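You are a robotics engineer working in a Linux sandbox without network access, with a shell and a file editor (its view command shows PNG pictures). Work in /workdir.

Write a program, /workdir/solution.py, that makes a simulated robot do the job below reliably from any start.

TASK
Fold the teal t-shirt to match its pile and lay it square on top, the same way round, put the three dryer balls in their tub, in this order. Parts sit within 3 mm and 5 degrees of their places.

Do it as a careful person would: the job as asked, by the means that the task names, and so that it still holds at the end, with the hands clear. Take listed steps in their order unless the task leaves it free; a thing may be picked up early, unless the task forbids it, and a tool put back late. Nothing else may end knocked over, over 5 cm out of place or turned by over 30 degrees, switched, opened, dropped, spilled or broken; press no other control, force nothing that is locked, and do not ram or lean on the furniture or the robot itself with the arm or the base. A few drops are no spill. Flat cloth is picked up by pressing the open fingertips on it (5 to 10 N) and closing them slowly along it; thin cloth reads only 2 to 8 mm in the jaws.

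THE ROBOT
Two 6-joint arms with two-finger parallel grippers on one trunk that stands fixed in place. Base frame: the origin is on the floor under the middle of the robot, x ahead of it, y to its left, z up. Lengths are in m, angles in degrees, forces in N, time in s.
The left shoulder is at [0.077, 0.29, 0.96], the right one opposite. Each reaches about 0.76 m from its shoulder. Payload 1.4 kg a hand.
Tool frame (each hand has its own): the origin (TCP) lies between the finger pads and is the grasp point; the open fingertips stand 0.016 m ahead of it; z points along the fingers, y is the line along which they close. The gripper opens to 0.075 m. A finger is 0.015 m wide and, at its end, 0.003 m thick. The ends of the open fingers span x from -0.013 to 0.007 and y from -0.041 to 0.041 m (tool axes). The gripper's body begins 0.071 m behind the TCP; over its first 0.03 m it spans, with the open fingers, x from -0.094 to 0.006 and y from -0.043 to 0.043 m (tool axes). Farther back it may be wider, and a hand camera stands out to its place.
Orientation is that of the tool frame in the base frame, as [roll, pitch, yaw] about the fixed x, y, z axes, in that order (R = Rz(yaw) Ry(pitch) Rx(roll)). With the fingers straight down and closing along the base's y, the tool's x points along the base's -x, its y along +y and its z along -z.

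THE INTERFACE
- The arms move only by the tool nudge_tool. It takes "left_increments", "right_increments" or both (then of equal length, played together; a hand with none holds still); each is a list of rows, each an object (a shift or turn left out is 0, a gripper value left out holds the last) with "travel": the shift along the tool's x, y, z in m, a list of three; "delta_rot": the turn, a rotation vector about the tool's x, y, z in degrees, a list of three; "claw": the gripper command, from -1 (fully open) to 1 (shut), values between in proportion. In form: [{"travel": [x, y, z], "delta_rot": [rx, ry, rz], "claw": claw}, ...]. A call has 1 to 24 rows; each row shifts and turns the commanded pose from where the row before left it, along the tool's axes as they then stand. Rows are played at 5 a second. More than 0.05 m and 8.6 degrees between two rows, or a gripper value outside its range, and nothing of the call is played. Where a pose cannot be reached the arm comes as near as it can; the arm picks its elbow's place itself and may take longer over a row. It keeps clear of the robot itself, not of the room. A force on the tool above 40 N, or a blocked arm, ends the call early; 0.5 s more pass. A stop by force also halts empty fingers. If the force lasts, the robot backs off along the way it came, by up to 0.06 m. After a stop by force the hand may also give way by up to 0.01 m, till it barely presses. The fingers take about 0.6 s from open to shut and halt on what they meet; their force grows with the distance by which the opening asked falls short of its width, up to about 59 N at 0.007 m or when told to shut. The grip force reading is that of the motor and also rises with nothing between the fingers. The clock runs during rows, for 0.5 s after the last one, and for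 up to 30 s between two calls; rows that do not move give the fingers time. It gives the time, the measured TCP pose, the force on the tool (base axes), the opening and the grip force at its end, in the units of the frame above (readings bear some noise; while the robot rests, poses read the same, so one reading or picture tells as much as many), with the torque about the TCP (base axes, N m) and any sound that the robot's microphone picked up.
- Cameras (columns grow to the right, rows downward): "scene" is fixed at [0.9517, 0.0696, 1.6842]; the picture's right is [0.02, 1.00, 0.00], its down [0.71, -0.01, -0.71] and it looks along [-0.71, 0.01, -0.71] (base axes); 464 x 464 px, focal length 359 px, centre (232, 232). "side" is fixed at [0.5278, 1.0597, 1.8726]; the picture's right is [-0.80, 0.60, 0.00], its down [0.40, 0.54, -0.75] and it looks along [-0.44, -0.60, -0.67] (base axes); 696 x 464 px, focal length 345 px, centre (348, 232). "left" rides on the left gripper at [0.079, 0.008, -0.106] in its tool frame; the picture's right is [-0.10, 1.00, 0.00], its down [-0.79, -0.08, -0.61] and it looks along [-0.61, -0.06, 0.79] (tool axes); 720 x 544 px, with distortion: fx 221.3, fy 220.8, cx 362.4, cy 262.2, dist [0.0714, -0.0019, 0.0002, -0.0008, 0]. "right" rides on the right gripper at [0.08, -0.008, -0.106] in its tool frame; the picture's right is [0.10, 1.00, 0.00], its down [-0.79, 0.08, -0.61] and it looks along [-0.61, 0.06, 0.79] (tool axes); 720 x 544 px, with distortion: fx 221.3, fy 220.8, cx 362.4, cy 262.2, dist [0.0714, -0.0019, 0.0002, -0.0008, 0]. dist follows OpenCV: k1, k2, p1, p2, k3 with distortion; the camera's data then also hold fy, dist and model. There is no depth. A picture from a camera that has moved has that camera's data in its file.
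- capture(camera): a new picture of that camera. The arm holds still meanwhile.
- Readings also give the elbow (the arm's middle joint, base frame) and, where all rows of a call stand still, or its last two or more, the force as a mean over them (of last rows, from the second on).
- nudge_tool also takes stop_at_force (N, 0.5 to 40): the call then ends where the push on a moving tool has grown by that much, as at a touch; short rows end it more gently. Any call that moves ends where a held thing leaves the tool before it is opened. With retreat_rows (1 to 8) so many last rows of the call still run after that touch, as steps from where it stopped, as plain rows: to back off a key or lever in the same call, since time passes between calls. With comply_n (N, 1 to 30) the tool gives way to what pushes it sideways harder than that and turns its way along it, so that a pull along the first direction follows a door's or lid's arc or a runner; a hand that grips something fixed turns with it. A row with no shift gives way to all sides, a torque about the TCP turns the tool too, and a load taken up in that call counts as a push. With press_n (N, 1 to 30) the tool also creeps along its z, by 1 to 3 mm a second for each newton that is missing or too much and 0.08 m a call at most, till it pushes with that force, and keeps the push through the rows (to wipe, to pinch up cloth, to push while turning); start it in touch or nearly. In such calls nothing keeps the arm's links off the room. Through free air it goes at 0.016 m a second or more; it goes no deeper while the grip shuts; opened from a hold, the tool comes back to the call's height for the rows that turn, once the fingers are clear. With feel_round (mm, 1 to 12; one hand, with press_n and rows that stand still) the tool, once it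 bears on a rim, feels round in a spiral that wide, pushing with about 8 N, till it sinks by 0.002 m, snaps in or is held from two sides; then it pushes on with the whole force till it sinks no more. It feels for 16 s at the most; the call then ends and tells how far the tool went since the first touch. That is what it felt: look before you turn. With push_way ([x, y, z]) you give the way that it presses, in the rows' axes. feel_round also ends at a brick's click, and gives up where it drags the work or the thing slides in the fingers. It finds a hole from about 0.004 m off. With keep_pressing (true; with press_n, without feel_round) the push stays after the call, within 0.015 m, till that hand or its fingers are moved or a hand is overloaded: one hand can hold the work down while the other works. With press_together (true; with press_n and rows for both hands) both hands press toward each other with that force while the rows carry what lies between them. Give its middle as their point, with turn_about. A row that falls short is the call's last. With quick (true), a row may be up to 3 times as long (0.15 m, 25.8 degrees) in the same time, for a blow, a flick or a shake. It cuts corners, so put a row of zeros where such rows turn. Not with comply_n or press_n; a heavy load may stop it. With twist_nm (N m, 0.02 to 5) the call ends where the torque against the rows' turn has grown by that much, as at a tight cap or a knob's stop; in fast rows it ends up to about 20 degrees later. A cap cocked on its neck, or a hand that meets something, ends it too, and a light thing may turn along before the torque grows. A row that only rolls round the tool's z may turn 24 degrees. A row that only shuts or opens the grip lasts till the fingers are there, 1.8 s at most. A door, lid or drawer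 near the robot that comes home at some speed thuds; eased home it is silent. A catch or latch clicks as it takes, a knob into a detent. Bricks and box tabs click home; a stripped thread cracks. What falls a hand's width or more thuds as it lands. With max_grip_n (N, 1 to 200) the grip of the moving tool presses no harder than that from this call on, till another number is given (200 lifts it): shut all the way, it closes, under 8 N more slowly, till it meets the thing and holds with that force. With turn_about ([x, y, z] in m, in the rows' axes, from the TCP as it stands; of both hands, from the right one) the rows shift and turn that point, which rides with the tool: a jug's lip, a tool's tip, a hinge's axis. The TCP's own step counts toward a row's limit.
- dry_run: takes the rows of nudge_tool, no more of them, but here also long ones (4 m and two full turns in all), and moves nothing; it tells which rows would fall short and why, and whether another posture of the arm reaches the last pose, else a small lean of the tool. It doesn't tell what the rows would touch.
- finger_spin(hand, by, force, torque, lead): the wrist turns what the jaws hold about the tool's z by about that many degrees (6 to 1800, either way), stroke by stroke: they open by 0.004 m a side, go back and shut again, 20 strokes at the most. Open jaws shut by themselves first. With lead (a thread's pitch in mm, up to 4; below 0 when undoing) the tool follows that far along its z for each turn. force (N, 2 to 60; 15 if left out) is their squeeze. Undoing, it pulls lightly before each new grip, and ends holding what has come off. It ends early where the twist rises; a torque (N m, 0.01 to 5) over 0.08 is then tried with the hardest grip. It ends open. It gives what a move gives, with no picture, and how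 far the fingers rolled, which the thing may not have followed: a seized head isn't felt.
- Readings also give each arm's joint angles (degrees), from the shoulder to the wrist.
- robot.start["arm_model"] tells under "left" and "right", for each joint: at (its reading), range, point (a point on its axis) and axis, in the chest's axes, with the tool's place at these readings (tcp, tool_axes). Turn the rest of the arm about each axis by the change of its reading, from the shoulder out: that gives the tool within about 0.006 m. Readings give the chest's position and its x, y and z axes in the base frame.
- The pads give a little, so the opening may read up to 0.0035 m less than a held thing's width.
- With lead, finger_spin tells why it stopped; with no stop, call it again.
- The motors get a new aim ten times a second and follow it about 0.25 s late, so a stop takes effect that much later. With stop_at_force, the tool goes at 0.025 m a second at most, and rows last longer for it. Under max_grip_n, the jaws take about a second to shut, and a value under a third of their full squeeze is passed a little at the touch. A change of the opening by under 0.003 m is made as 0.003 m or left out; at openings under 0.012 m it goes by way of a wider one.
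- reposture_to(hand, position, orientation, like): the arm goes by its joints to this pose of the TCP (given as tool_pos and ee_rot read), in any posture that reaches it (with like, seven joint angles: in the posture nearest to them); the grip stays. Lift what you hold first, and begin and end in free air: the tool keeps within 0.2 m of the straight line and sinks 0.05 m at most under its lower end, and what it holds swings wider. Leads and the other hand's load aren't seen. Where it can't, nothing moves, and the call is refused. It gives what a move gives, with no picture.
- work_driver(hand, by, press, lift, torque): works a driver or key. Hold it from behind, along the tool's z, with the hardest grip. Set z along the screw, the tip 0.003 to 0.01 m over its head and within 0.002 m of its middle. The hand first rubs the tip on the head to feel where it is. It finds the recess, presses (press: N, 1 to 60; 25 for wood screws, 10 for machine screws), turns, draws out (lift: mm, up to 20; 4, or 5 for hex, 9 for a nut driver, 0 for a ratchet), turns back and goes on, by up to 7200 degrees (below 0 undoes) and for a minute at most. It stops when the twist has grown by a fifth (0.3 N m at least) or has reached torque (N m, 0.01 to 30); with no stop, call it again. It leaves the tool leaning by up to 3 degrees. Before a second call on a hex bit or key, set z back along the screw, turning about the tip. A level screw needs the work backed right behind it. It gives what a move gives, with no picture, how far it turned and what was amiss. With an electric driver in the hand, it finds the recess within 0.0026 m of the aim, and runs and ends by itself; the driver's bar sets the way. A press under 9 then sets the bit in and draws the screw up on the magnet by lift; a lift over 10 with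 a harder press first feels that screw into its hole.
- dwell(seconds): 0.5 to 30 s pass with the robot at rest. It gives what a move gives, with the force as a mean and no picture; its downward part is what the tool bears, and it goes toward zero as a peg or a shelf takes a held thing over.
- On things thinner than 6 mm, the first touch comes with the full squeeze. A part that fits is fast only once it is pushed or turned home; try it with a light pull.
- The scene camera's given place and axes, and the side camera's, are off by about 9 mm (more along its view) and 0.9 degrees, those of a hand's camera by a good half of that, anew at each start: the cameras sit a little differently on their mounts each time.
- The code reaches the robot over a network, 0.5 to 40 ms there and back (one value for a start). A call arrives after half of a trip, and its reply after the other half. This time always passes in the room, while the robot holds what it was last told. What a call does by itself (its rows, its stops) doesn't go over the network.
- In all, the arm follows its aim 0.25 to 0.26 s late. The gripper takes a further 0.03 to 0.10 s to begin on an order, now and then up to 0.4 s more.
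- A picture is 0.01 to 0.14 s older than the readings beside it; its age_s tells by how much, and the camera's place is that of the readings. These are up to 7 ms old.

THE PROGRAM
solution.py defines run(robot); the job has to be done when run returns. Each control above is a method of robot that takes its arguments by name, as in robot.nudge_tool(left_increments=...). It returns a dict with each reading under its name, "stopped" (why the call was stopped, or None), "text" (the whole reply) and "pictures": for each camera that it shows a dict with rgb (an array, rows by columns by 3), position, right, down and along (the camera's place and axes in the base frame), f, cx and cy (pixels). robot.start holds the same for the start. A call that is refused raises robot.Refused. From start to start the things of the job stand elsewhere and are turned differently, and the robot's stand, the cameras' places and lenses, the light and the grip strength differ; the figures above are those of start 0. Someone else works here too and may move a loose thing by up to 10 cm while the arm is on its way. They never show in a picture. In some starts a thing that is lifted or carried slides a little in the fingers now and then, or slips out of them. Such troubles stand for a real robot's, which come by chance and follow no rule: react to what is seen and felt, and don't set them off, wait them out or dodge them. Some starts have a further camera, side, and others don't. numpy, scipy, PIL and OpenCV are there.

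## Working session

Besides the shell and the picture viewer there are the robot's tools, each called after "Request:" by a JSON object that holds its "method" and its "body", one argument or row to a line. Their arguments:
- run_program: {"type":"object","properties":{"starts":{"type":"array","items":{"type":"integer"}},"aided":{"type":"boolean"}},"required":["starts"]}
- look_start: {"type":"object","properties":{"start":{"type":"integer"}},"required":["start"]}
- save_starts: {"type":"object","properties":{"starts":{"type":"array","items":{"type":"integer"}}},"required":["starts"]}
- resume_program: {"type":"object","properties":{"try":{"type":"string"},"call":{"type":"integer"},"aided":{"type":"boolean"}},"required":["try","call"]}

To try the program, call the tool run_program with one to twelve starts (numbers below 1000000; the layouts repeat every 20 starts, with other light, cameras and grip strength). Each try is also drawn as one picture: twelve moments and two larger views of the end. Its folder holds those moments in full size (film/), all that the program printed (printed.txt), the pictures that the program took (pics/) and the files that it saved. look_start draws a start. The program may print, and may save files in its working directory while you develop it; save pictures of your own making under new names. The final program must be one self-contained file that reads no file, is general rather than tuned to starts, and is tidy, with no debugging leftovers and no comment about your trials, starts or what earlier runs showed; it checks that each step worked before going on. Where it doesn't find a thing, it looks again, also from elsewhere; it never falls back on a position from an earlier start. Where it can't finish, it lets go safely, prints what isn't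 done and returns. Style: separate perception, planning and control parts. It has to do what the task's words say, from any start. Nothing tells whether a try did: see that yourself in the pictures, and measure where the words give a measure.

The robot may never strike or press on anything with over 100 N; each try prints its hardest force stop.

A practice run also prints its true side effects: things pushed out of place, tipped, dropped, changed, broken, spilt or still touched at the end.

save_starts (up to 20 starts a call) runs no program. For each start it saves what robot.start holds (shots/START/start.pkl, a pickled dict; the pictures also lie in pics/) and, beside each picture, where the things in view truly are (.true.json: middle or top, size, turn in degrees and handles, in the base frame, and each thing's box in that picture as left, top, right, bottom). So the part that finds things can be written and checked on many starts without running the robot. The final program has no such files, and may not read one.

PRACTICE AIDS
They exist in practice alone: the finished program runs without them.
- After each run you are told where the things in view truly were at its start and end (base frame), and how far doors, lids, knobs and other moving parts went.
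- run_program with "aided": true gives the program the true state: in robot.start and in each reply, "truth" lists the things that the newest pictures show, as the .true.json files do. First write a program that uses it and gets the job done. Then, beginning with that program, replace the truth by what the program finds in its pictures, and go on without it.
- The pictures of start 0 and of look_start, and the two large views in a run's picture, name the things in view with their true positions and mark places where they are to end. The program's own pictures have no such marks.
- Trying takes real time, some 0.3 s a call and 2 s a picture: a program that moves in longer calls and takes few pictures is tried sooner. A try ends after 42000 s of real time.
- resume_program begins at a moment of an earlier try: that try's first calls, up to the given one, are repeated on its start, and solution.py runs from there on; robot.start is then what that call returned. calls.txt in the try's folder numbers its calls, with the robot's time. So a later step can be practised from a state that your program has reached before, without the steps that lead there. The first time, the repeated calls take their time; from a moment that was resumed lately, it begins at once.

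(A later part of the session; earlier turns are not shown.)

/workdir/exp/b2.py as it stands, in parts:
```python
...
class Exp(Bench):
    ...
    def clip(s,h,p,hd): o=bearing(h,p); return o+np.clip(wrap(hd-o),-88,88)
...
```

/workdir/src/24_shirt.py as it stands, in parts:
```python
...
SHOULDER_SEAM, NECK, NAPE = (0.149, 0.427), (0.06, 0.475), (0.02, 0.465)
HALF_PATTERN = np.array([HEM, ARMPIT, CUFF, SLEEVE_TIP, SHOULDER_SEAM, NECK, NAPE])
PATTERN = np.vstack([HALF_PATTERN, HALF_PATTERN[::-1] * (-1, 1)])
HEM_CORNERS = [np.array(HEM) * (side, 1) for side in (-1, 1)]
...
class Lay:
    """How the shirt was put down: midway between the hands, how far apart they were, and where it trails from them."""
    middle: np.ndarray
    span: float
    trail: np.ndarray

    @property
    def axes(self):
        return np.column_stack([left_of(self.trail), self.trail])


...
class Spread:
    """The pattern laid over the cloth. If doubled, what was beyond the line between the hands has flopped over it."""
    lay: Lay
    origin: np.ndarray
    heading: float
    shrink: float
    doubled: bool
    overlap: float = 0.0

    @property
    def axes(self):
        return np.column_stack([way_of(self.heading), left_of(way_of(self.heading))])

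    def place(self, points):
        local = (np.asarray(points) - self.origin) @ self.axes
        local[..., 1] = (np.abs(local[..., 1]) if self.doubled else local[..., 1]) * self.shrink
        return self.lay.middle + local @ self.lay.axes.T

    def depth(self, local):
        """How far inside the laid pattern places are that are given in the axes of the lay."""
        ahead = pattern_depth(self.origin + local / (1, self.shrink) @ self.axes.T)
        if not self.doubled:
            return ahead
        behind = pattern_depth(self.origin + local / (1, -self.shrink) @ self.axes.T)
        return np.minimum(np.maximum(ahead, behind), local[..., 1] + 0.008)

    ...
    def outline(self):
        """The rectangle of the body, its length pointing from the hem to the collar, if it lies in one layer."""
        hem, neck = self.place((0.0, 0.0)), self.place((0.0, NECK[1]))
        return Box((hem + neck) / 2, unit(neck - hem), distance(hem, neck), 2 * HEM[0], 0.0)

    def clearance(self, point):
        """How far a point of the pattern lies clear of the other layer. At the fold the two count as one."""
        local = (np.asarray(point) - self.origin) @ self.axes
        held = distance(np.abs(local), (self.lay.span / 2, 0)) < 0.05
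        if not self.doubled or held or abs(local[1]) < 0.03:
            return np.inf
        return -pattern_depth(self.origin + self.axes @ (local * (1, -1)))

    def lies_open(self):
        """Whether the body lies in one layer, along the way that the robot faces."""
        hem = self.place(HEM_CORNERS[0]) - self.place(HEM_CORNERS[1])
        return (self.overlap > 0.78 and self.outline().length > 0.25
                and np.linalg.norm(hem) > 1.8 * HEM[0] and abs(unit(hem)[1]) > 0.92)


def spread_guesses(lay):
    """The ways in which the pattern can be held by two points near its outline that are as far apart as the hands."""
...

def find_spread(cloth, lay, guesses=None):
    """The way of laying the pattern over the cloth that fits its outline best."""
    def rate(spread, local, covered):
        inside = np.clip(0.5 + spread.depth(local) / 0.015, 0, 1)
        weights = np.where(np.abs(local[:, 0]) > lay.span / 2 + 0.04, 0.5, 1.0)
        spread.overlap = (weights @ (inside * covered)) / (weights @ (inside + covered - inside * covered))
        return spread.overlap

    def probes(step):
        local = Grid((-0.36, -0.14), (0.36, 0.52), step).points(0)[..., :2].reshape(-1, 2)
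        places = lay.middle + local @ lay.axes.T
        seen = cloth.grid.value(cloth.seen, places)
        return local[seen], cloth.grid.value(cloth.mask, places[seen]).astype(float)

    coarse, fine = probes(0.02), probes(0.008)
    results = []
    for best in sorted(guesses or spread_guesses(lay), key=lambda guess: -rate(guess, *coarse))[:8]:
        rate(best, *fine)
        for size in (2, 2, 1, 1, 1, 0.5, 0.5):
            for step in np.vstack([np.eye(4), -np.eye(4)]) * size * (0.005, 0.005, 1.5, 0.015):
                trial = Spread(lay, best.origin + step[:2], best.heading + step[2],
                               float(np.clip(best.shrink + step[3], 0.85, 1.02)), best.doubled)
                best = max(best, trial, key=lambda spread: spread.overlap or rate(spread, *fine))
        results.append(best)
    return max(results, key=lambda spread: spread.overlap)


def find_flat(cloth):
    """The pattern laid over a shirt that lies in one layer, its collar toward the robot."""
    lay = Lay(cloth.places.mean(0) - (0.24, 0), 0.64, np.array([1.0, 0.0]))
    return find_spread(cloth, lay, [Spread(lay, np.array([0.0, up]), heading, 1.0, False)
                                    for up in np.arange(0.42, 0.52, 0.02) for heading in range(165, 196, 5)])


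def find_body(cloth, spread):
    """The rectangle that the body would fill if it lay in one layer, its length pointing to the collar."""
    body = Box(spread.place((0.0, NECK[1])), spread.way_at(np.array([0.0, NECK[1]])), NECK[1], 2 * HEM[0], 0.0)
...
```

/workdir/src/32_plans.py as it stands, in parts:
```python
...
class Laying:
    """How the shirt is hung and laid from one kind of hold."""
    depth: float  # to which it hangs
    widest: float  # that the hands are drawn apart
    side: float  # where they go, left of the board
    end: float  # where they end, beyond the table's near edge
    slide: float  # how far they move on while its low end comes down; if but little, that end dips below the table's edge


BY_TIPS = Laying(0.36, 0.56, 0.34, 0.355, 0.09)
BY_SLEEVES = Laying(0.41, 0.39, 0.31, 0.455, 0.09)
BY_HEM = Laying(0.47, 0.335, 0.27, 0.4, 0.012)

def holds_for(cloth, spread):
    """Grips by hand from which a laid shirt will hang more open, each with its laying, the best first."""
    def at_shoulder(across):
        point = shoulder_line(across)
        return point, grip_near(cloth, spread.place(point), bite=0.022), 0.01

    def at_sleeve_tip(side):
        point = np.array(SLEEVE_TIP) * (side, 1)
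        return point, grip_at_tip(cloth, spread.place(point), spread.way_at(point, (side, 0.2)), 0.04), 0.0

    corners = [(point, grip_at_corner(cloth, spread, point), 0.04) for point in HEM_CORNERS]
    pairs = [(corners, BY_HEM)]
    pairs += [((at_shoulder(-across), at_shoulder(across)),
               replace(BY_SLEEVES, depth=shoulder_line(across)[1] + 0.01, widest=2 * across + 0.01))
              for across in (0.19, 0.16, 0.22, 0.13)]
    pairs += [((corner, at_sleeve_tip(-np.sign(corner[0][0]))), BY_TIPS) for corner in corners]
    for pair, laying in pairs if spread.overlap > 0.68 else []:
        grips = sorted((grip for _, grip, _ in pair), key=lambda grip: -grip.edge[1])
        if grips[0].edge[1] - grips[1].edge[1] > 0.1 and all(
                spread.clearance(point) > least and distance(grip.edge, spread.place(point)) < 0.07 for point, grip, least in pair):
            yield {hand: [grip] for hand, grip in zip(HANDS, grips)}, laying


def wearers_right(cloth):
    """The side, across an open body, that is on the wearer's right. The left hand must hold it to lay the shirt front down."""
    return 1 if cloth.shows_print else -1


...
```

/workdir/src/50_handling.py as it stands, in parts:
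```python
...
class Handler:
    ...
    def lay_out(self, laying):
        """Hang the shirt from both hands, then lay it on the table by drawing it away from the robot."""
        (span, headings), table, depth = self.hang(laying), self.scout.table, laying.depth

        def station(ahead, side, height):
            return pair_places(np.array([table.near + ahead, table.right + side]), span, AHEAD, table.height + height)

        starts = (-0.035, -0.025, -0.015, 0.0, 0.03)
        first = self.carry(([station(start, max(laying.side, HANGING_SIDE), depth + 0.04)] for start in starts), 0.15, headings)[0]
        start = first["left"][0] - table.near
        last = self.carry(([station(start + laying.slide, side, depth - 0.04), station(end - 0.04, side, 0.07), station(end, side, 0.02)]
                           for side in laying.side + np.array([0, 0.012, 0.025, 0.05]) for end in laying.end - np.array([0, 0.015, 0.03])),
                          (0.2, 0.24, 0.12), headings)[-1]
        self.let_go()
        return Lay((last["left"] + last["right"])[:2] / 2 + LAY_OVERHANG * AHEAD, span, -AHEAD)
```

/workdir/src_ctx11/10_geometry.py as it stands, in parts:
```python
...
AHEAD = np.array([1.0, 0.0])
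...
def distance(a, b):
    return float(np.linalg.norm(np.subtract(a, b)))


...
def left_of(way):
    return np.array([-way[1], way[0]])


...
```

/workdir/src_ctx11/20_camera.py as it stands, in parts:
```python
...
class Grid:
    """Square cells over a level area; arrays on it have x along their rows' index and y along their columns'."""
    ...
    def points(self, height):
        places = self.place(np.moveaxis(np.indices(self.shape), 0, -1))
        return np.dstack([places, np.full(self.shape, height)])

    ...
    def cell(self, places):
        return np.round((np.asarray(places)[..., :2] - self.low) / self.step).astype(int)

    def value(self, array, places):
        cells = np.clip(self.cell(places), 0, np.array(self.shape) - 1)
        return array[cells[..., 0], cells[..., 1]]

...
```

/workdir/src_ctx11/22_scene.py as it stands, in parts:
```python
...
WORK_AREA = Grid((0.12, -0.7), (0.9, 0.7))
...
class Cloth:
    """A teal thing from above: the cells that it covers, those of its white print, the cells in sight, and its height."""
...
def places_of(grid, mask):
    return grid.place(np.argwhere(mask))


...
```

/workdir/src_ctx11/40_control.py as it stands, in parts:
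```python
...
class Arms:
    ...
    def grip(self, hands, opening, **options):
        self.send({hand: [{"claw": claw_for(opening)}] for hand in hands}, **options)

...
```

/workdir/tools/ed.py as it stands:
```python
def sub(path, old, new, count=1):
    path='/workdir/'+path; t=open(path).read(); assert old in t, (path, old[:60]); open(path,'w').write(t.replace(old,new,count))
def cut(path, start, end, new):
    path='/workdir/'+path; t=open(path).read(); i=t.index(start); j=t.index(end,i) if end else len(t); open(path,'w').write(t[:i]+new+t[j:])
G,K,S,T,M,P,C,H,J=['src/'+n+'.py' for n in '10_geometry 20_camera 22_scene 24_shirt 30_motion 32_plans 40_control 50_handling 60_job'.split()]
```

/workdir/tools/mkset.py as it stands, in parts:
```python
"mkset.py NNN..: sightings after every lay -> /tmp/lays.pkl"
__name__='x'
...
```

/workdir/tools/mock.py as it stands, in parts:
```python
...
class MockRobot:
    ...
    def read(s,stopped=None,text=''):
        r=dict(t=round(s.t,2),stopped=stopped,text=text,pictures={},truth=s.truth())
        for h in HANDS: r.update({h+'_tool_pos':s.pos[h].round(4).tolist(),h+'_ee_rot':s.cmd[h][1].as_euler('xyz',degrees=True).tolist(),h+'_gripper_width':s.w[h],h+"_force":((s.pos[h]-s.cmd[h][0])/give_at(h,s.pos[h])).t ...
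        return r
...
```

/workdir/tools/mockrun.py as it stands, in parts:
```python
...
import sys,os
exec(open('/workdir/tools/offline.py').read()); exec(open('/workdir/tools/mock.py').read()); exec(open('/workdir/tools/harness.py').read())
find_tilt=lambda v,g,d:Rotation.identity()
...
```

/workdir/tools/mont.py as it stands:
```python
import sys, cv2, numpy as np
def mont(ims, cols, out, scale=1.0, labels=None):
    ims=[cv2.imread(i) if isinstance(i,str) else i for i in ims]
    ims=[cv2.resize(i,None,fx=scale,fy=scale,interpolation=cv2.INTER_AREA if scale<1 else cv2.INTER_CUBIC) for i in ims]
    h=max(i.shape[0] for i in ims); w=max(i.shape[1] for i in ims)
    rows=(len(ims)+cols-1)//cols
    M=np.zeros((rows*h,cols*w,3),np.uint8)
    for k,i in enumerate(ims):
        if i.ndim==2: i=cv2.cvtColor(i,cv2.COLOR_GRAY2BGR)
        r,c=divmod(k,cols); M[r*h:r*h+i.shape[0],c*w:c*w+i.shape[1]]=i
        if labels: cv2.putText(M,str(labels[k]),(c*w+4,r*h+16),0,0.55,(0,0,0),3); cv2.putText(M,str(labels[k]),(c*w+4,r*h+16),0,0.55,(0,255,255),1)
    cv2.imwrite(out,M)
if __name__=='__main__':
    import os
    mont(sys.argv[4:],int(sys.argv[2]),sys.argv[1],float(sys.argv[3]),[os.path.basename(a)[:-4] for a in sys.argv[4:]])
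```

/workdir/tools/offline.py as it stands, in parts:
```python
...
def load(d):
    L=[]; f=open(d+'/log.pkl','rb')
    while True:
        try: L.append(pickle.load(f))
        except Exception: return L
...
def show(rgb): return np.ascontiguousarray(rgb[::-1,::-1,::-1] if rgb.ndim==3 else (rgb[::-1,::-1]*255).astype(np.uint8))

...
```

```bash
cd /workdir && cat > tools/evalfit.py <<'E'
"evalfit.py kind: fit every saved lay, compare with truth"
exec(open('/workdir/tools/offline.py').read())
S=pickle.load(open('/tmp/lays.pkl','rb')); ims=[];L=[]
for s in S:
    if s['kind']!=sys.argv[1] or s['truth'] is None: continue
    c=Cloth(WORK_AREA,**s['cloth']); held={'tips':None,'sleeves':s['laying'][0]-0.01,'hem':0.0}[s['kind']]
    lay=Lay(*s['lay'],-AHEAD,*([held] if 'held' in Lay.__dataclass_fields__ else [])); sp=find_spread(c,lay); T=s['truth'][:,:2]
    H=np.array([sp.place(p) for p in HEM_CORNERS]); err=min(np.linalg.norm(H-T[:2],axis=1).max(),np.linalg.norm(H[::-1]-T[:2],axis=1).max())
    hold=next(holds_for(c,sp),None); kind=hold and ('HEM' if hold[1]==BY_HEM else 'TIPS' if hold[1]==BY_TIPS else 'sl')
    pr=''
    if c.shows_print:
        q=places_of(c.grid,c.printed).mean(0); loc=(q-lay.middle)@lay.axes; pr=np.array([sp.origin+loc/(1,k*sp.shrink)@sp.axes.T for k in ((1,-1) if sp.doubled else (1,))]).round(2).tolist(),round(c.printed.sum()*0.04)
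    wrong=sp.lies_open() and wearers_right(c)*left_of(sp.outline().way)[1]<0
    print(s['tag'],'ov %.2f dbl %d err %.3f'%(sp.overlap,sp.doubled,err),'open' if sp.lies_open() else '','FRONTUP' if wrong else kind,pr)
    if err>0.07 or (kind!='HEM' and s['kind']=='sleeves'):
        im=show(s['rgb']).copy(); px=lambda P:np.array([(np.array(WORK_AREA.shape)-1-WORK_AREA.cell(p))[::-1] for p in P])
        dense=np.vstack([np.linspace(a,b,8) for a,b in zip(PATTERN,np.roll(PATTERN,-1,0))]); cv2.polylines(im,[px(sp.place(dense))],True,(255,0,0),1)
        for p,t in zip(px(T),'HHSSN'): cv2.putText(im,t,tuple(map(int,p)),0,0.5,(0,0,255),1)
        ims.append(im[30:,:420]); L.append(f"{s['tag']} {'FRONTUP' if wrong else kind}")
if ims: mont(ims,6,f'view/{sys.argv[1]}.png',0.72,L)
E
(OMP_NUM_THREADS=1 python tools/evalfit.py sleeves > /tmp/a.txt 2>&1 & OMP_NUM_THREADS=1 python tools/evalfit.py tips > /tmp/b.txt 2>&1; wait); cat /tmp/a.txt; cat /tmp/b.txt
```

```text
015/12/121 ov 0.90 dbl 1 err 0.038 open HEM ([[-0.01, 0.59], [0.0, 0.23]], 42)
015/14/237 ov 0.90 dbl 1 err 0.021 open HEM ([[0.07, 0.5], [0.02, 0.25]], 40)
015/15/123 ov 0.92 dbl 1 err 0.038 open HEM ([[0.05, 0.47], [0.01, 0.25]], 41)
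015/40/124 ov 0.87 dbl 1 err 0.035 open HEM ([[0.1, 0.51], [0.03, 0.24]], 29)
015/44/132 ov 0.79 dbl 1 err 0.394 open sl 
015/44/236 ov 0.87 dbl 1 err 0.009 open FRONTUP 
015/46/126 ov 0.79 dbl 1 err 0.109 open HEM ([[0.1, 0.53], [0.04, 0.22]], 37)
015/47/122 ov 0.93 dbl 1 err 0.020 open HEM ([[-0.0, 0.53], [0.0, 0.25]], 48)
015/49/120 ov 0.84 dbl 1 err 0.009 open HEM ([[0.04, 0.54], [0.02, 0.24]], 38)
015/51/189 ov 0.91 dbl 1 err 0.009 open HEM ([[0.03, 0.5], [0.01, 0.25]], 32)
015/66/234 ov 0.86 dbl 1 err 0.017 open HEM ([[0.01, 0.54], [0.01, 0.25]], 35)
015/67/124 ov 0.85 dbl 1 err 0.046 open HEM ([[0.01, 0.23], [0.06, 0.59]], 44)
016/60/119 ov 0.92 dbl 1 err 0.009 open HEM ([[0.06, 0.53], [0.02, 0.25]], 40)
016/61/115 ov 0.94 dbl 1 err 0.045 open HEM ([[-0.01, 0.26], [0.0, 0.53]], 50)
016/61/370 ov 0.95 dbl 1 err 0.026 open FRONTUP 
016/61/454 ov 0.94 dbl 0 err 0.035 open HEM ([[-0.01, 0.26]], 51)
016/62/119 ov 0.94 dbl 1 err 0.016 open HEM ([[-0.0, 0.26], [0.0, 0.57]], 39)
016/62/380 ov 0.92 dbl 1 err 0.014 open FRONTUP 
016/62/471 ov 0.86 dbl 1 err 0.109  TIPS ([[-0.04, 0.24], [0.1, 0.53]], 47)
016/62/550 ov 0.93 dbl 1 err 0.020 open HEM ([[0.01, 0.26], [-0.0, 0.53]], 41)
016/63/162 ov 0.81 dbl 1 err 0.329 open sl 
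016/63/292 ov 0.92 dbl 1 err 0.042 open FRONTUP 
016/63/384 ov 0.92 dbl 1 err 0.025 open HEM ([[0.01, 0.56], [0.02, 0.26]], 49)
016/64/124 ov 0.93 dbl 1 err 0.030 open HEM ([[-0.01, 0.26], [-0.02, 0.58]], 48)
016/65/122 ov 0.87 dbl 1 err 0.020 open HEM ([[0.11, 0.48], [0.05, 0.26]], 41)
016/65/407 ov 0.74 dbl 1 err 0.098  HEM 
016/65/444 ov 0.76 dbl 1 err 0.332  sl ([[-0.12, 0.22], [0.03, -0.12]], 37)
016/65/544 ov 0.91 dbl 1 err 0.023 open HEM ([[0.0, 0.26], [0.02, 0.53]], 42)
016/68/116 ov 0.93 dbl 1 err 0.026 open HEM ([[-0.01, 0.54], [0.01, 0.26]], 50)
016/69/117 ov 0.90 dbl 1 err 0.013 open HEM ([[0.05, 0.49], [0.02, 0.25]], 43)
016/70/118 ov 0.92 dbl 1 err 0.019 open HEM ([[-0.0, 0.25], [-0.0, 0.55]], 46)
016/72/124 ov 0.87 dbl 1 err 0.036 open HEM ([[0.04, 0.52], [0.02, 0.24]], 40)
016/74/122 ov 0.86 dbl 1 err 0.100  sl 
016/74/227 ov 0.94 dbl 1 err 0.018 open FRONTUP 
016/74/354 ov 0.66 dbl 1 err 0.205  None 
016/74/540 ov 0.94 dbl 1 err 0.020 open FRONTUP 
016/75/145 ov 0.93 dbl 1 err 0.016  HEM 
020/80/178 ov 0.92 dbl 1 err 0.025 open FRONTUP 
020/80/261 ov 0.84 dbl 0 err 0.471 open FRONTUP ([[0.01, 0.19]], 49)
020/81/116 ov 0.95 dbl 1 err 0.019 open HEM ([[0.02, 0.55], [0.0, 0.25]], 37)
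020/82/116 ov 0.94 dbl 1 err 0.024 open HEM ([[-0.01, 0.26], [-0.02, 0.55]], 43)
020/83/130 ov 0.90 dbl 1 err 0.015 open HEM ([[-0.02, 0.28], [0.06, 0.57]], 51)
020/84/132 ov 0.87 dbl 1 err 0.038 open HEM ([[-0.01, 0.24], [-0.04, 0.57]], 45)
020/84/211 ov 0.88 dbl 1 err 0.017  HEM 
020/85/184 ov 0.85 dbl 1 err 0.034 open FRONTUP 
020/86/120 ov 0.81 dbl 1 err 0.105 open sl ([[0.12, 0.53], [0.03, 0.22]], 42)
020/86/214 ov 0.91 dbl 1 err 0.018 open HEM ([[0.06, 0.51], [0.02, 0.25]], 38)
020/87/120 ov 0.92 dbl 1 err 0.019 open HEM ([[0.05, 0.51], [0.02, 0.25]], 44)
020/88/121 ov 0.93 dbl 1 err 0.020 open HEM ([[0.01, 0.52], [0.01, 0.25]], 47)
020/89/119 ov 0.92 dbl 1 err 0.011 open HEM ([[0.04, 0.48], [0.02, 0.25]], 38)
020/90/117 ov 0.82 dbl 0 err 0.462 open FRONTUP ([[0.01, 0.19]], 50)
020/90/214 ov 0.92 dbl 1 err 0.022 open HEM ([[-0.0, 0.52], [0.01, 0.26]], 49)
020/91/120 ov 0.88 dbl 1 err 0.020 open HEM ([[0.09, 0.56], [0.03, 0.24]], 39)
015/12/85 ov 0.89 dbl 1 err 0.038  sl 
015/14/84 ov 0.84 dbl 1 err 0.408  sl 
015/14/145 ov 0.74 dbl 1 err 0.008  sl 
015/14/202 ov 0.90 dbl 1 err 0.033  sl 
015/15/88 ov 0.86 dbl 1 err 0.246  sl 
015/40/84 ov 0.90 dbl 1 err 0.055  sl 
015/44/93 ov 0.87 dbl 1 err 0.021  HEM ([[-0.02, 0.23], [0.09, 0.28]], 5)
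015/44/191 ov 0.90 dbl 1 err 0.052  sl ([[-0.02, 0.27], [-0.06, 0.24]], 52)
015/46/86 ov 0.91 dbl 1 err 0.144  sl 
015/47/87 ov 0.91 dbl 1 err 0.070  sl 
015/48/84 ov 0.62 dbl 1 err 0.161  None 
015/48/140 ov 0.73 dbl 1 err 0.498  sl ([[-0.1, 0.28], [0.05, 0.15]], 17)
015/48/237 ov 0.92 dbl 1 err 0.080  sl ([[-0.01, 0.26], [0.13, 0.09]], 56)
015/49/83 ov 0.92 dbl 1 err 0.072  sl 
015/51/86 ov 0.85 dbl 1 err 0.048  sl 
015/51/155 ov 0.89 dbl 1 err 0.051  sl 
015/66/83 ov 0.85 dbl 1 err 0.153  sl 
015/66/139 ov 0.84 dbl 1 err 0.027  sl 
015/66/192 ov 0.89 dbl 1 err 0.040  sl ([[-0.04, 0.26], [-0.03, 0.26]], 18)
015/67/86 ov 0.89 dbl 1 err 0.080  sl 
016/60/83 ov 0.88 dbl 1 err 0.045  sl 
016/61/82 ov 0.93 dbl 1 err 0.037  sl 
016/61/337 ov 0.92 dbl 1 err 0.040  sl 
016/61/416 ov 0.89 dbl 1 err 0.025  sl 
016/62/83 ov 0.88 dbl 1 err 0.047  sl 
016/62/348 ov 0.93 dbl 1 err 0.056  sl ([[-0.01, 0.27], [0.12, 0.13]], 50)
016/62/428 ov 0.90 dbl 1 err 0.028  HEM 
016/62/517 ov 0.93 dbl 1 err 0.064  sl 
016/63/83 ov 0.92 dbl 1 err 0.037  HEM 
016/63/126 ov 0.84 dbl 1 err 0.035  HEM 
016/63/249 ov 0.86 dbl 1 err 0.202  sl 
016/63/348 ov 0.84 dbl 1 err 0.097  sl 
016/64/87 ov 0.91 dbl 1 err 0.053  sl 
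016/65/84 ov 0.92 dbl 1 err 0.021  sl ([[-0.03, 0.26], [-0.03, 0.26]], 6)
016/65/332 ov 0.84 dbl 1 err 0.464  HEM 
016/65/509 ov 0.86 dbl 1 err 0.098  sl 
016/68/83 ov 0.91 dbl 1 err 0.039  sl 
016/69/82 ov 0.91 dbl 1 err 0.067  sl 
016/70/83 ov 0.91 dbl 1 err 0.050  sl 
016/72/86 ov 0.87 dbl 1 err 0.066  sl 
016/74/84 ov 0.80 dbl 1 err 0.054  sl 
016/74/192 ov 0.92 dbl 1 err 0.140  sl ([[0.12, 0.11], [0.01, 0.28]], 45)
016/74/281 ov 0.91 dbl 1 err 0.039  HEM 
016/74/316 ov 0.74 dbl 1 err 0.020  HEM 
016/74/417 ov 0.70 dbl 1 err 0.020  HEM 
016/74/505 ov 0.93 dbl 1 err 0.069  sl ([[0.13, 0.12], [0.01, 0.27]], 52)
016/75/104 ov 0.92 dbl 1 err 0.033  sl 
016/75/402 ov 0.95 dbl 1 err 0.022  HEM 
020/80/103 ov 0.86 dbl 1 err 0.028  sl ([[-0.02, 0.24], [-0.02, 0.24]], 37)
020/80/145 ov 0.88 dbl 1 err 0.059  sl ([[0.08, 0.16], [0.0, 0.26]], 54)
020/80/225 ov 0.80 dbl 1 err 0.022  sl 
020/81/82 ov 0.91 dbl 1 err 0.017  sl 
020/82/82 ov 0.87 dbl 1 err 0.023  sl 
020/83/87 ov 0.91 dbl 1 err 0.044  sl 
020/84/91 ov 0.87 dbl 1 err 0.045  sl 
020/85/81 ov 0.63 dbl 1 err 0.252  None 
020/85/136 ov 0.89 dbl 1 err 0.033  sl 
020/85/234 ov 0.55 dbl 1 err 0.174  None 
020/86/84 ov 0.91 dbl 1 err 0.061  sl 
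020/86/180 ov 0.91 dbl 1 err 0.034  sl 
020/87/85 ov 0.93 dbl 1 err 0.062  sl 
020/88/87 ov 0.90 dbl 1 err 0.059  sl 
020/89/83 ov 0.91 dbl 1 err 0.077  sl 
020/90/83 ov 0.93 dbl 1 err 0.204  sl 
020/90/180 ov 0.92 dbl 1 err 0.086  sl 
020/91/84 ov 0.90 dbl 1 err 0.108  sl 
```

View /workdir/view/sleeves.png

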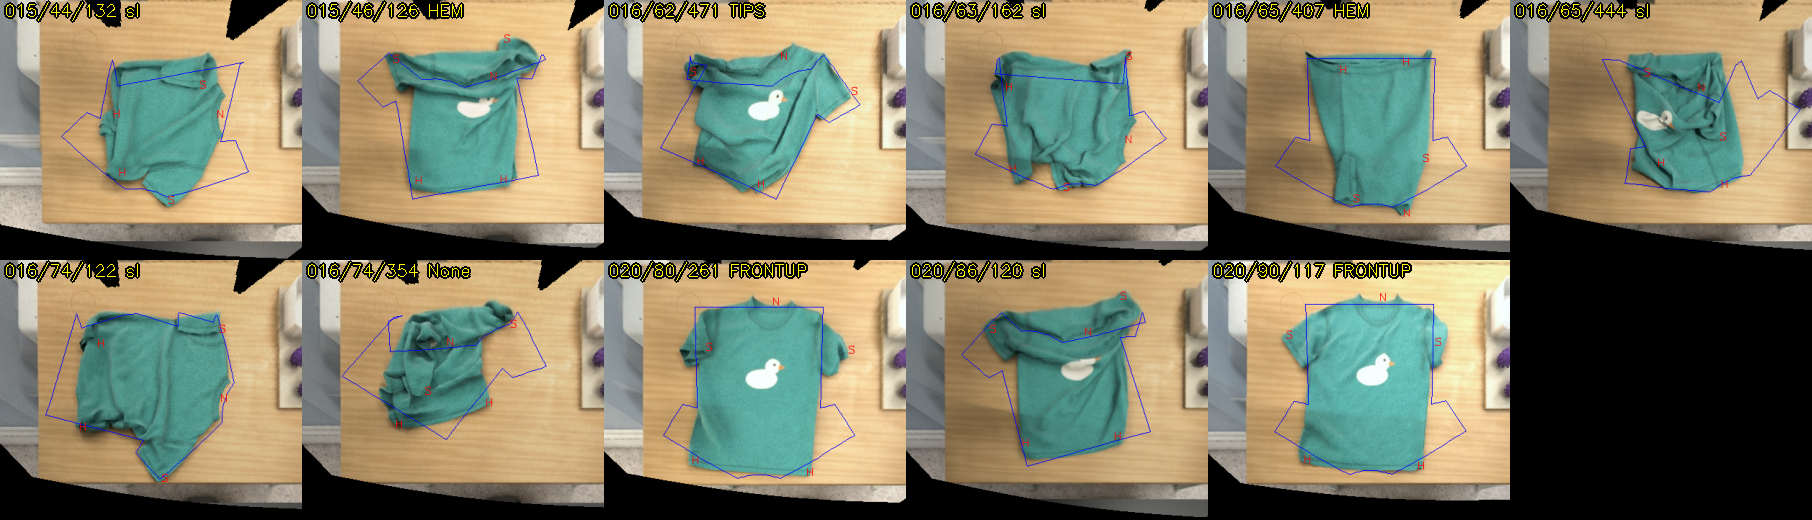

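```bash
cd /workdir && for n in 81 83 87 89 88 91 84 86 90; do echo "--- $n"; sed -n '/== fold_sides/,/== fold_across/p' runs/020_start$n/notes.txt | grep -E " body |-- |fold edge|carried|held|drawn|hem grip|strip" | sed -E 's/ \(\[\[.*//; s/^[0-9]+ t=[0-9]+ +//; s/ at \[\[.*//' | cut -c1-170; done | head -120
```

```text
--- 81
body Box([0.424, 0.21] hd 180.0 L 0.475 W 0.356) shoulders [0.197, 0.212] hems [0.178, 0.174]
-- fold_sleeve [-1, 0.097]
held {'left': [0.265, 0.429]} [(0.0029, 4, 0)]
carried [[[0.257, 0.404, 0.785]], [[0.257, 0.352, 0.814]], [[0.257, 0.266, 0.785]]]
fold edge 0.126
carried [[[0.257, 0.219, 0.781]], [[0.257, 0.207, 0.765]]]
body Box([0.422, 0.214] hd 180.0 L 0.475 W 0.356) shoulders [0.196, 0.098] hems [0.178, 0.11]
-- fold_whole_side [0.095, 0.075]
hem grip 1 [0.584, 0.036] up 0.038
held {'left': [0.587, 0.04], 'right': [0.255, 0.018]} [(0.0025, 36, -7), (0.0029, 9, 0)]
carried [[[0.599, 0.071, 0.784], [0.255, 0.045, 0.775]], [[0.599, 0.127, 0.819], [0.255, 0.081, 0.805]], [[0.599, 0.219, 0.765], [0.255, 0.126, 0.816]]]
carried [[[0.255, 0.172, 0.789]], [[0.255, 0.209, 0.765]]]
body Box([0.428, 0.206] hd 180.0 L 0.475 W 0.356) shoulders [0.092, 0.1] hems [0.076, 0.108]
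body Box([0.428, 0.206] hd 180.0 L 0.475 W 0.356) shoulders [0.092, 0.1] hems [0.076, 0.108]
strip Box([0.424, 0.215] hd -177.3 L 0.465 W 0.194) match 0.93
drawn [[0.537, 0.22], [0.999, 0.048], 0.072] [0.599, 0.22, 0.866]
body Box([0.484, 0.204] hd 180.0 L 0.475 W 0.356) shoulders [0.092, 0.1] hems [0.074, 0.108]
strip Box([0.472, 0.212] hd -177.5 L 0.482 W 0.194) match 0.93
drawn [[0.593, 0.217], [0.999, 0.044], 0.026] [0.626, 0.212, 0.867]
--- 83
body Box([0.432, 0.195] hd 180.0 L 0.475 W 0.356) shoulders [0.234, 0.213] hems [0.169, 0.185]
-- fold_sleeve [-1, 0.098]
held {'left': [0.3, 0.428]} [(0.0023, 1, 0)]
carried [[[0.3, 0.397, 0.787]], [[0.3, 0.338, 0.824]], [[0.3, 0.239, 0.784]]]
fold edge 0.14
carried [[[0.3, 0.173, 0.78]], [[0.3, 0.156, 0.764]]]
body Box([0.432, 0.195] hd 180.0 L 0.475 W 0.356) shoulders [0.234, 0.095] hems [0.169, 0.113]
-- fold_whole_side [0.102, 0.076]
hem grip 1 [0.588, 0.026] up 0.056
held {'left': [0.592, 0.031], 'right': [0.301, -0.05]} [(0.0026, 39, -7), (0.0023, 3, 0)]
carried [[[0.604, 0.06, 0.779], [0.303, -0.003, 0.79]], [[0.604, 0.109, 0.81], [0.303, 0.05, 0.834]], [[0.604, 0.191, 0.764], [0.303, 0.116, 0.851]]]
carried [[[0.303, 0.182, 0.811]], [[0.303, 0.237, 0.764]]]
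body Box([0.438, 0.187] hd 180.0 L 0.475 W 0.356) shoulders [0.089, 0.099] hems [0.072, 0.107]
body Box([0.438, 0.187] hd 180.0 L 0.475 W 0.356) shoulders [0.089, 0.099] hems [0.072, 0.107]
strip Box([0.437, 0.198] hd -176.9 L 0.482 W 0.185) match 0.91
drawn [[0.557, 0.204], [0.999, 0.054], 0.066] [0.622, 0.2, 0.866]
body Box([0.5, 0.183] hd 180.0 L 0.475 W 0.356) shoulders [0.087, 0.101] hems [0.073, 0.105]
strip Box([0.497, 0.193] hd -177.5 L 0.486 W 0.184) match 0.90
--- 87
body Box([0.436, 0.203] hd 177.9 L 0.475 W 0.356) shoulders [0.229, 0.216] hems [0.172, 0.18]
-- fold_sleeve [-1, 0.098]
held {'left': [0.308, 0.439]} [(0.0024, 1, 0)]
carried [[[0.305, 0.404, 0.785]], [[0.303, 0.346, 0.822]], [[0.299, 0.25, 0.784]]]
fold edge 0.132
carried [[[0.297, 0.196, 0.78]], [[0.297, 0.183, 0.764]]]
body Box([0.436, 0.203] hd 177.9 L 0.475 W 0.356) shoulders [0.229, 0.102] hems [0.172, 0.113]
-- fold_whole_side [0.095, 0.075]
hem grip 1 [0.586, 0.026] up 0.054
held {'left': [0.594, 0.026], 'right': [0.293, -0.03]} [(0.003, 39, -8), (0.0028, 2, 0)]
carried [[[0.605, 0.06, 0.783], [0.292, 0.018, 0.79]], [[0.607, 0.114, 0.817], [0.294, 0.07, 0.834]], [[0.611, 0.205, 0.764], [0.296, 0.136, 0.85]]]
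carried [[[0.299, 0.202, 0.81]], [[0.301, 0.257, 0.764]]]
body Box([0.446, 0.197] hd 177.9 L 0.475 W 0.356) shoulders [0.092, 0.102] hems [0.069, 0.104]
body Box([0.446, 0.197] hd 177.9 L 0.475 W 0.356) shoulders [0.092, 0.102] hems [0.069, 0.104]
strip Box([0.443, 0.207] hd -179.2 L 0.472 W 0.188) match 0.90
drawn [[0.559, 0.209], [1.0, 0.014], 0.056] [0.618, 0.2, 0.865]
body Box([0.498, 0.191] hd 177.9 L 0.475 W 0.356) shoulders [0.09, 0.103] hems [0.069, 0.108]
strip Box([0.495, 0.202] hd -179.2 L 0.475 W 0.187) match 0.90
--- 89
body Box([0.44, 0.237] hd 178.0 L 0.475 W 0.356) shoulders [0.219, 0.215] hems [0.179, 0.176]
-- fold_sleeve [-1, 0.098]
held {'left': [0.343, 0.491]} [(0.0023, 2, 0)]
carried [[[0.343, 0.427, 0.792]], [[0.341, 0.358, 0.836]], [[0.336, 0.242, 0.782]]]
fold edge 0.146
carried [[[0.334, 0.166, 0.778]], [[0.333, 0.147, 0.762]]]
body Box([0.438, 0.241] hd 178.0 L 0.475 W 0.356) shoulders [0.225, 0.072] hems [0.175, 0.121]
-- fold_whole_side [0.113, 0.068]
hem grip 1 [0.602, 0.06] up 0.039
held {'left': [0.608, 0.064], 'right': [0.284, 0.018]} [(0.0022, 36, -7), (0.0029, 6, 0)]
carried [[[0.615, 0.099, 0.783], [0.281, 0.046, 0.777]], [[0.617, 0.157, 0.82], [0.282, 0.088, 0.812]], [[0.621, 0.254, 0.762], [0.284, 0.14, 0.825]]]
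carried [[[0.286, 0.193, 0.793]], [[0.288, 0.237, 0.762]]]
body Box([0.448, 0.243] hd 178.0 L 0.475 W 0.356) shoulders [0.096, 0.076] hems [0.08, 0.101]
body Box([0.448, 0.243] hd 178.0 L 0.475 W 0.356) shoulders [0.096, 0.076] hems [0.08, 0.101]
strip Box([0.445, 0.241] hd 179.8 L 0.466 W 0.176) match 0.84
drawn [[0.558, 0.241], [1.0, -0.004], 0.046] [0.597, 0.239, 0.836]
body Box([0.494, 0.249] hd 178.0 L 0.475 W 0.356) shoulders [0.096, 0.076] hems [0.088, 0.097]
strip Box([0.493, 0.245] hd 178.7 L 0.472 W 0.177) match 0.84
--- 88
body Box([0.445, 0.215] hd 178.4 L 0.475 W 0.356) shoulders [0.217, 0.199] hems [0.167, 0.17]
-- fold_whole_side [0.098, 0.075]
hem grip 1 [0.59, 0.044] up 0.053
held {'left': [0.593, 0.049], 'right': [0.32, -0.011]} [(0.003, 36, -7), (0.0023, 4, 0)]
carried [[[0.604, 0.075, 0.778], [0.317, 0.026, 0.785]], [[0.606, 0.124, 0.809], [0.318, 0.073, 0.825]], [[0.608, 0.206, 0.764], [0.32, 0.134, 0.84]]]
carried [[[0.322, 0.194, 0.804]], [[0.323, 0.245, 0.764]]]
body Box([0.453, 0.211] hd 178.4 L 0.475 W 0.356) shoulders [0.083, 0.205] hems [0.075, 0.167]
-- fold_sleeve [-1, 0.112]
held {'left': [0.321, 0.427]} [(0.0032, 1, 0)]
carried [[[0.317, 0.398, 0.784]], [[0.315, 0.359, 0.794]], [[0.314, 0.295, 0.784]]]
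fold edge 0.139
carried [[[0.312, 0.252, 0.78]], [[0.312, 0.241, 0.764]]]
body Box([0.449, 0.213] hd 178.4 L 0.475 W 0.356) shoulders [0.075, 0.117] hems [0.075, 0.164]
-- fold_corner [-1, 0.164, 0.098]
hem grip -1 [0.612, 0.37] up 0.043
held {'left': [0.623, 0.367]} [(0.003, 30, 0)]
carried [[[0.628, 0.338, 0.768]], [[0.631, 0.302, 0.791]], [[0.637, 0.241, 0.76]]]
body Box([0.453, 0.211] hd 178.4 L 0.475 W 0.356) shoulders [0.073, 0.123] hems [0.079, 0.103]
body Box([0.453, 0.211] hd 178.4 L 0.475 W 0.356) shoulders [0.073, 0.123] hems [0.079, 0.103]
strip Box([0.447, 0.231] hd 177.3 L 0.453 W 0.199) match 0.90
drawn [[0.554, 0.226], [0.999, -0.047], 0.034] [0.583, 0.221, 0.864]
body Box([0.473, 0.211] hd 178.4 L 0.475 W 0.356) shoulders [0.075, 0.121] hems [0.083, 0.104]
strip Box([0.466, 0.23] hd 177.5 L 0.453 W 0.202) match 0.91
--- 91
body Box([0.465, 0.219] hd 177.7 L 0.475 W 0.356) shoulders [0.237, 0.197] hems [0.16, 0.178]
-- fold_whole_side [0.099, 0.076]
hem grip 1 [0.594, 0.054] up 0.051
held {'left': [0.602, 0.06], 'right': [0.34, -0.029]} [(0.0026, 36, -6), (0.002, 3, 0)]
carried [[[0.603, 0.083, 0.773], [0.338, 0.017, 0.793]], [[0.604, 0.125, 0.8], [0.34, 0.073, 0.84]], [[0.607, 0.196, 0.764], [0.343, 0.144, 0.858]]]
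carried [[[0.345, 0.215, 0.815]], [[0.348, 0.274, 0.764]]]
body Box([0.471, 0.211] hd 177.7 L 0.475 W 0.356) shoulders [0.087, 0.212] hems [0.076, 0.179]
-- fold_sleeve [-1, 0.111]
held {'left': [0.386, 0.458]} [(0.002, 2, 0)]
carried [[[0.382, 0.418, 0.785]], [[0.38, 0.36, 0.821]], [[0.376, 0.264, 0.784]]]
fold edge 0.149
carried [[[0.374, 0.205, 0.78]], [[0.373, 0.19, 0.764]]]
body Box([0.471, 0.211] hd 177.7 L 0.475 W 0.356) shoulders [0.086, 0.109] hems [0.074, 0.177]
-- fold_corner [-1, 0.177, 0.099]
hem grip -1 [0.636, 0.382] up 0.037
held {'left': [0.648, 0.378]} [(0.0033, 34, 0)]
carried [[[0.654, 0.343, 0.774]], [[0.657, 0.299, 0.801]], [[0.661, 0.227, 0.76]]]
body Box([0.471, 0.209] hd 177.7 L 0.475 W 0.356) shoulders [0.084, 0.113] hems [0.078, 0.093]
```

```bash
cd /workdir && cp -r src src_ctx12 && cat > /tmp/e.py <<'E'
exec(open('/workdir/tools/ed.py').read())
sub(T,'''HALF_PATTERN = np''','''PRINT = (0.0, 0.26)  # the middle of the picture on its front
HALF_PATTERN = np''')
sub(T,'''    trail: np.ndarray

''','''    trail: np.ndarray
    held: float = None  # how far above the hem the hands are thought to have held it, if both held it at one height

''')
sub(T,'''    overlap: float = 0.0
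''','''    overlap: float = 0.0
    doubt: float = 0.0  # what speaks against it, apart from the outline
''')
cut(T,'def find_spread(','def find_flat(','''def find_spread(cloth, lay, guesses=None):
    """The way of laying the pattern over the cloth that best fits its outline, its print and the way it was held."""
    printed = places_of(cloth.grid, cloth.printed).mean(0) if cloth.shows_print else None

    def rate(spread, local, covered):
        inside = np.clip(0.5 + spread.depth(local) / 0.015, 0, 1)
        weights = np.where(np.abs(local[:, 0]) > lay.span / 2 + 0.04, 0.5, 1.0)
        spread.overlap = (weights @ (inside * covered)) / (weights @ (inside + covered - inside * covered))
        spread.doubt = 0.0 if lay.held is None else 0.04 * (abs(spread.origin[1] - lay.held) > 0.15)
        if printed is not None:
            spread.doubt += np.clip(distance(spread.place(PRINT), printed) - 0.04, 0, 0.08)
        return spread

    def probes(step):
        local = Grid((-0.36, -0.14), (0.36, 0.52), step).points(0)[..., :2].reshape(-1, 2)
        places = lay.middle + local @ lay.axes.T
        seen = cloth.grid.value(cloth.seen, places)
        return local[seen], cloth.grid.value(cloth.mask, places[seen]).astype(float)

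    def misfit(spread):
        return spread.doubt - spread.overlap

    coarse, fine = probes(0.02), probes(0.008)
    ranked, results = sorted((rate(guess, *coarse) for guess in guesses or spread_guesses(lay)), key=misfit), []
    for best in [guess for guess in ranked if guess.doubled][:7] + [guess for guess in ranked if not guess.doubled][:4]:
        rate(best, *fine)
        for size in (2, 2, 1, 1, 1, 0.5, 0.5):
            for step in np.vstack([np.eye(4), -np.eye(4)]) * size * (0.005, 0.005, 1.5, 0.015):
                trial = Spread(lay, best.origin + step[:2], best.heading + step[2],
                               float(np.clip(best.shrink + step[3], 0.85, 1.02)), best.doubled)
                best = min(best, rate(trial, *fine), key=misfit)
        results.append(best)
    return min(results, key=misfit)


''')
sub(P,'''    slide: float  #''','''    slide: float  #''')
sub(P,'''dips below the table's edge
''','''dips below the table's edge
    held: float = None  # how far above the hem both hands hold it
''')
sub(P,'BY_HEM = Laying(0.47, 0.335, 0.27, 0.4, 0.012)','BY_HEM = Laying(0.47, 0.335, 0.27, 0.4, 0.012, 0.0)')
sub(P,'BY_SLEEVES = Laying(0.41, 0.39, 0.31, 0.455, 0.09)','BY_SLEEVES = Laying(0.41, 0.39, 0.31, 0.455, 0.09, 0.4)')
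sub(P,'''                spread.clearance(point) > least and distance(grip.edge, spread.place(point)) < 0.07 for point, grip, least in pair):''',
'''                spread.clearance(point) > least and distance(grip.edge, spread.place(point)) < astray for point, grip, least in pair):''')
sub(P,'''        if grips[0].edge[1] - grips[1].edge[1] > 0.1 and all(''','''        astray = 0.11 if laying == BY_HEM and spread.lies_open() else 0.07
        if grips[0].edge[1] - grips[1].edge[1] > 0.1 and all(''')
sub(H,'LAY_OVERHANG * AHEAD, span, -AHEAD)','LAY_OVERHANG * AHEAD, span, -AHEAD, laying.held)')
E
python /tmp/e.py && (OMP_NUM_THREADS=1 python tools/evalfit.py sleeves > /tmp/a2.txt 2>&1 & OMP_NUM_THREADS=1 python tools/evalfit.py tips > /tmp/b2.txt 2>&1; wait); python - <<'E'
for a,b in (('a','a2'),('b','b2')):
    for x,y in zip(open(f'/tmp/{a}.txt'),open(f'/tmp/{b}.txt')):
        p,q=x.split(),y.split()
        if abs(float(p[6])-float(q[6]))>0.02 or [w for w in p[7:9] if w[0].isalpha()]!=[w for w in q[7:9] if w[0].isalpha()]: print(x[:60].strip(),' => ',y[:60].strip())
E
```

```text
015/44/132 ov 0.79 dbl 1 err 0.394 open sl  =>  015/44/132 ov 0.80 dbl 1 err 0.185  TIPS
016/63/162 ov 0.81 dbl 1 err 0.329 open sl  =>  016/63/162 ov 0.80 dbl 1 err 0.356 open FRONTUP
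016/65/407 ov 0.74 dbl 1 err 0.098  HEM  =>  016/65/407 ov 0.76 dbl 0 err 0.415  sl
016/65/444 ov 0.76 dbl 1 err 0.332  sl ([[-0.12, 0.22], [0.0  =>  016/65/444 ov 0.73 dbl 1 err 0.208  None ([[0.22, 0.59], [-0
020/80/261 ov 0.84 dbl 0 err 0.471 open FRONTUP ([[0.01, 0.1  =>  020/80/261 ov 0.93 dbl 0 err 0.026 open HEM ([[-0.02, 0.26]]
020/86/120 ov 0.81 dbl 1 err 0.105 open sl ([[0.12, 0.53], [  =>  020/86/120 ov 0.81 dbl 1 err 0.099 open HEM ([[0.05, 0.54],
020/90/117 ov 0.82 dbl 0 err 0.462 open FRONTUP ([[0.01, 0.1  =>  020/90/117 ov 0.92 dbl 0 err 0.032 open HEM ([[-0.02, 0.27]]
015/48/140 ov 0.73 dbl 1 err 0.498  sl ([[-0.1, 0.28], [0.05  =>  015/48/140 ov 0.71 dbl 1 err 0.250  sl ([[0.09, 0.18], [-0.0
```

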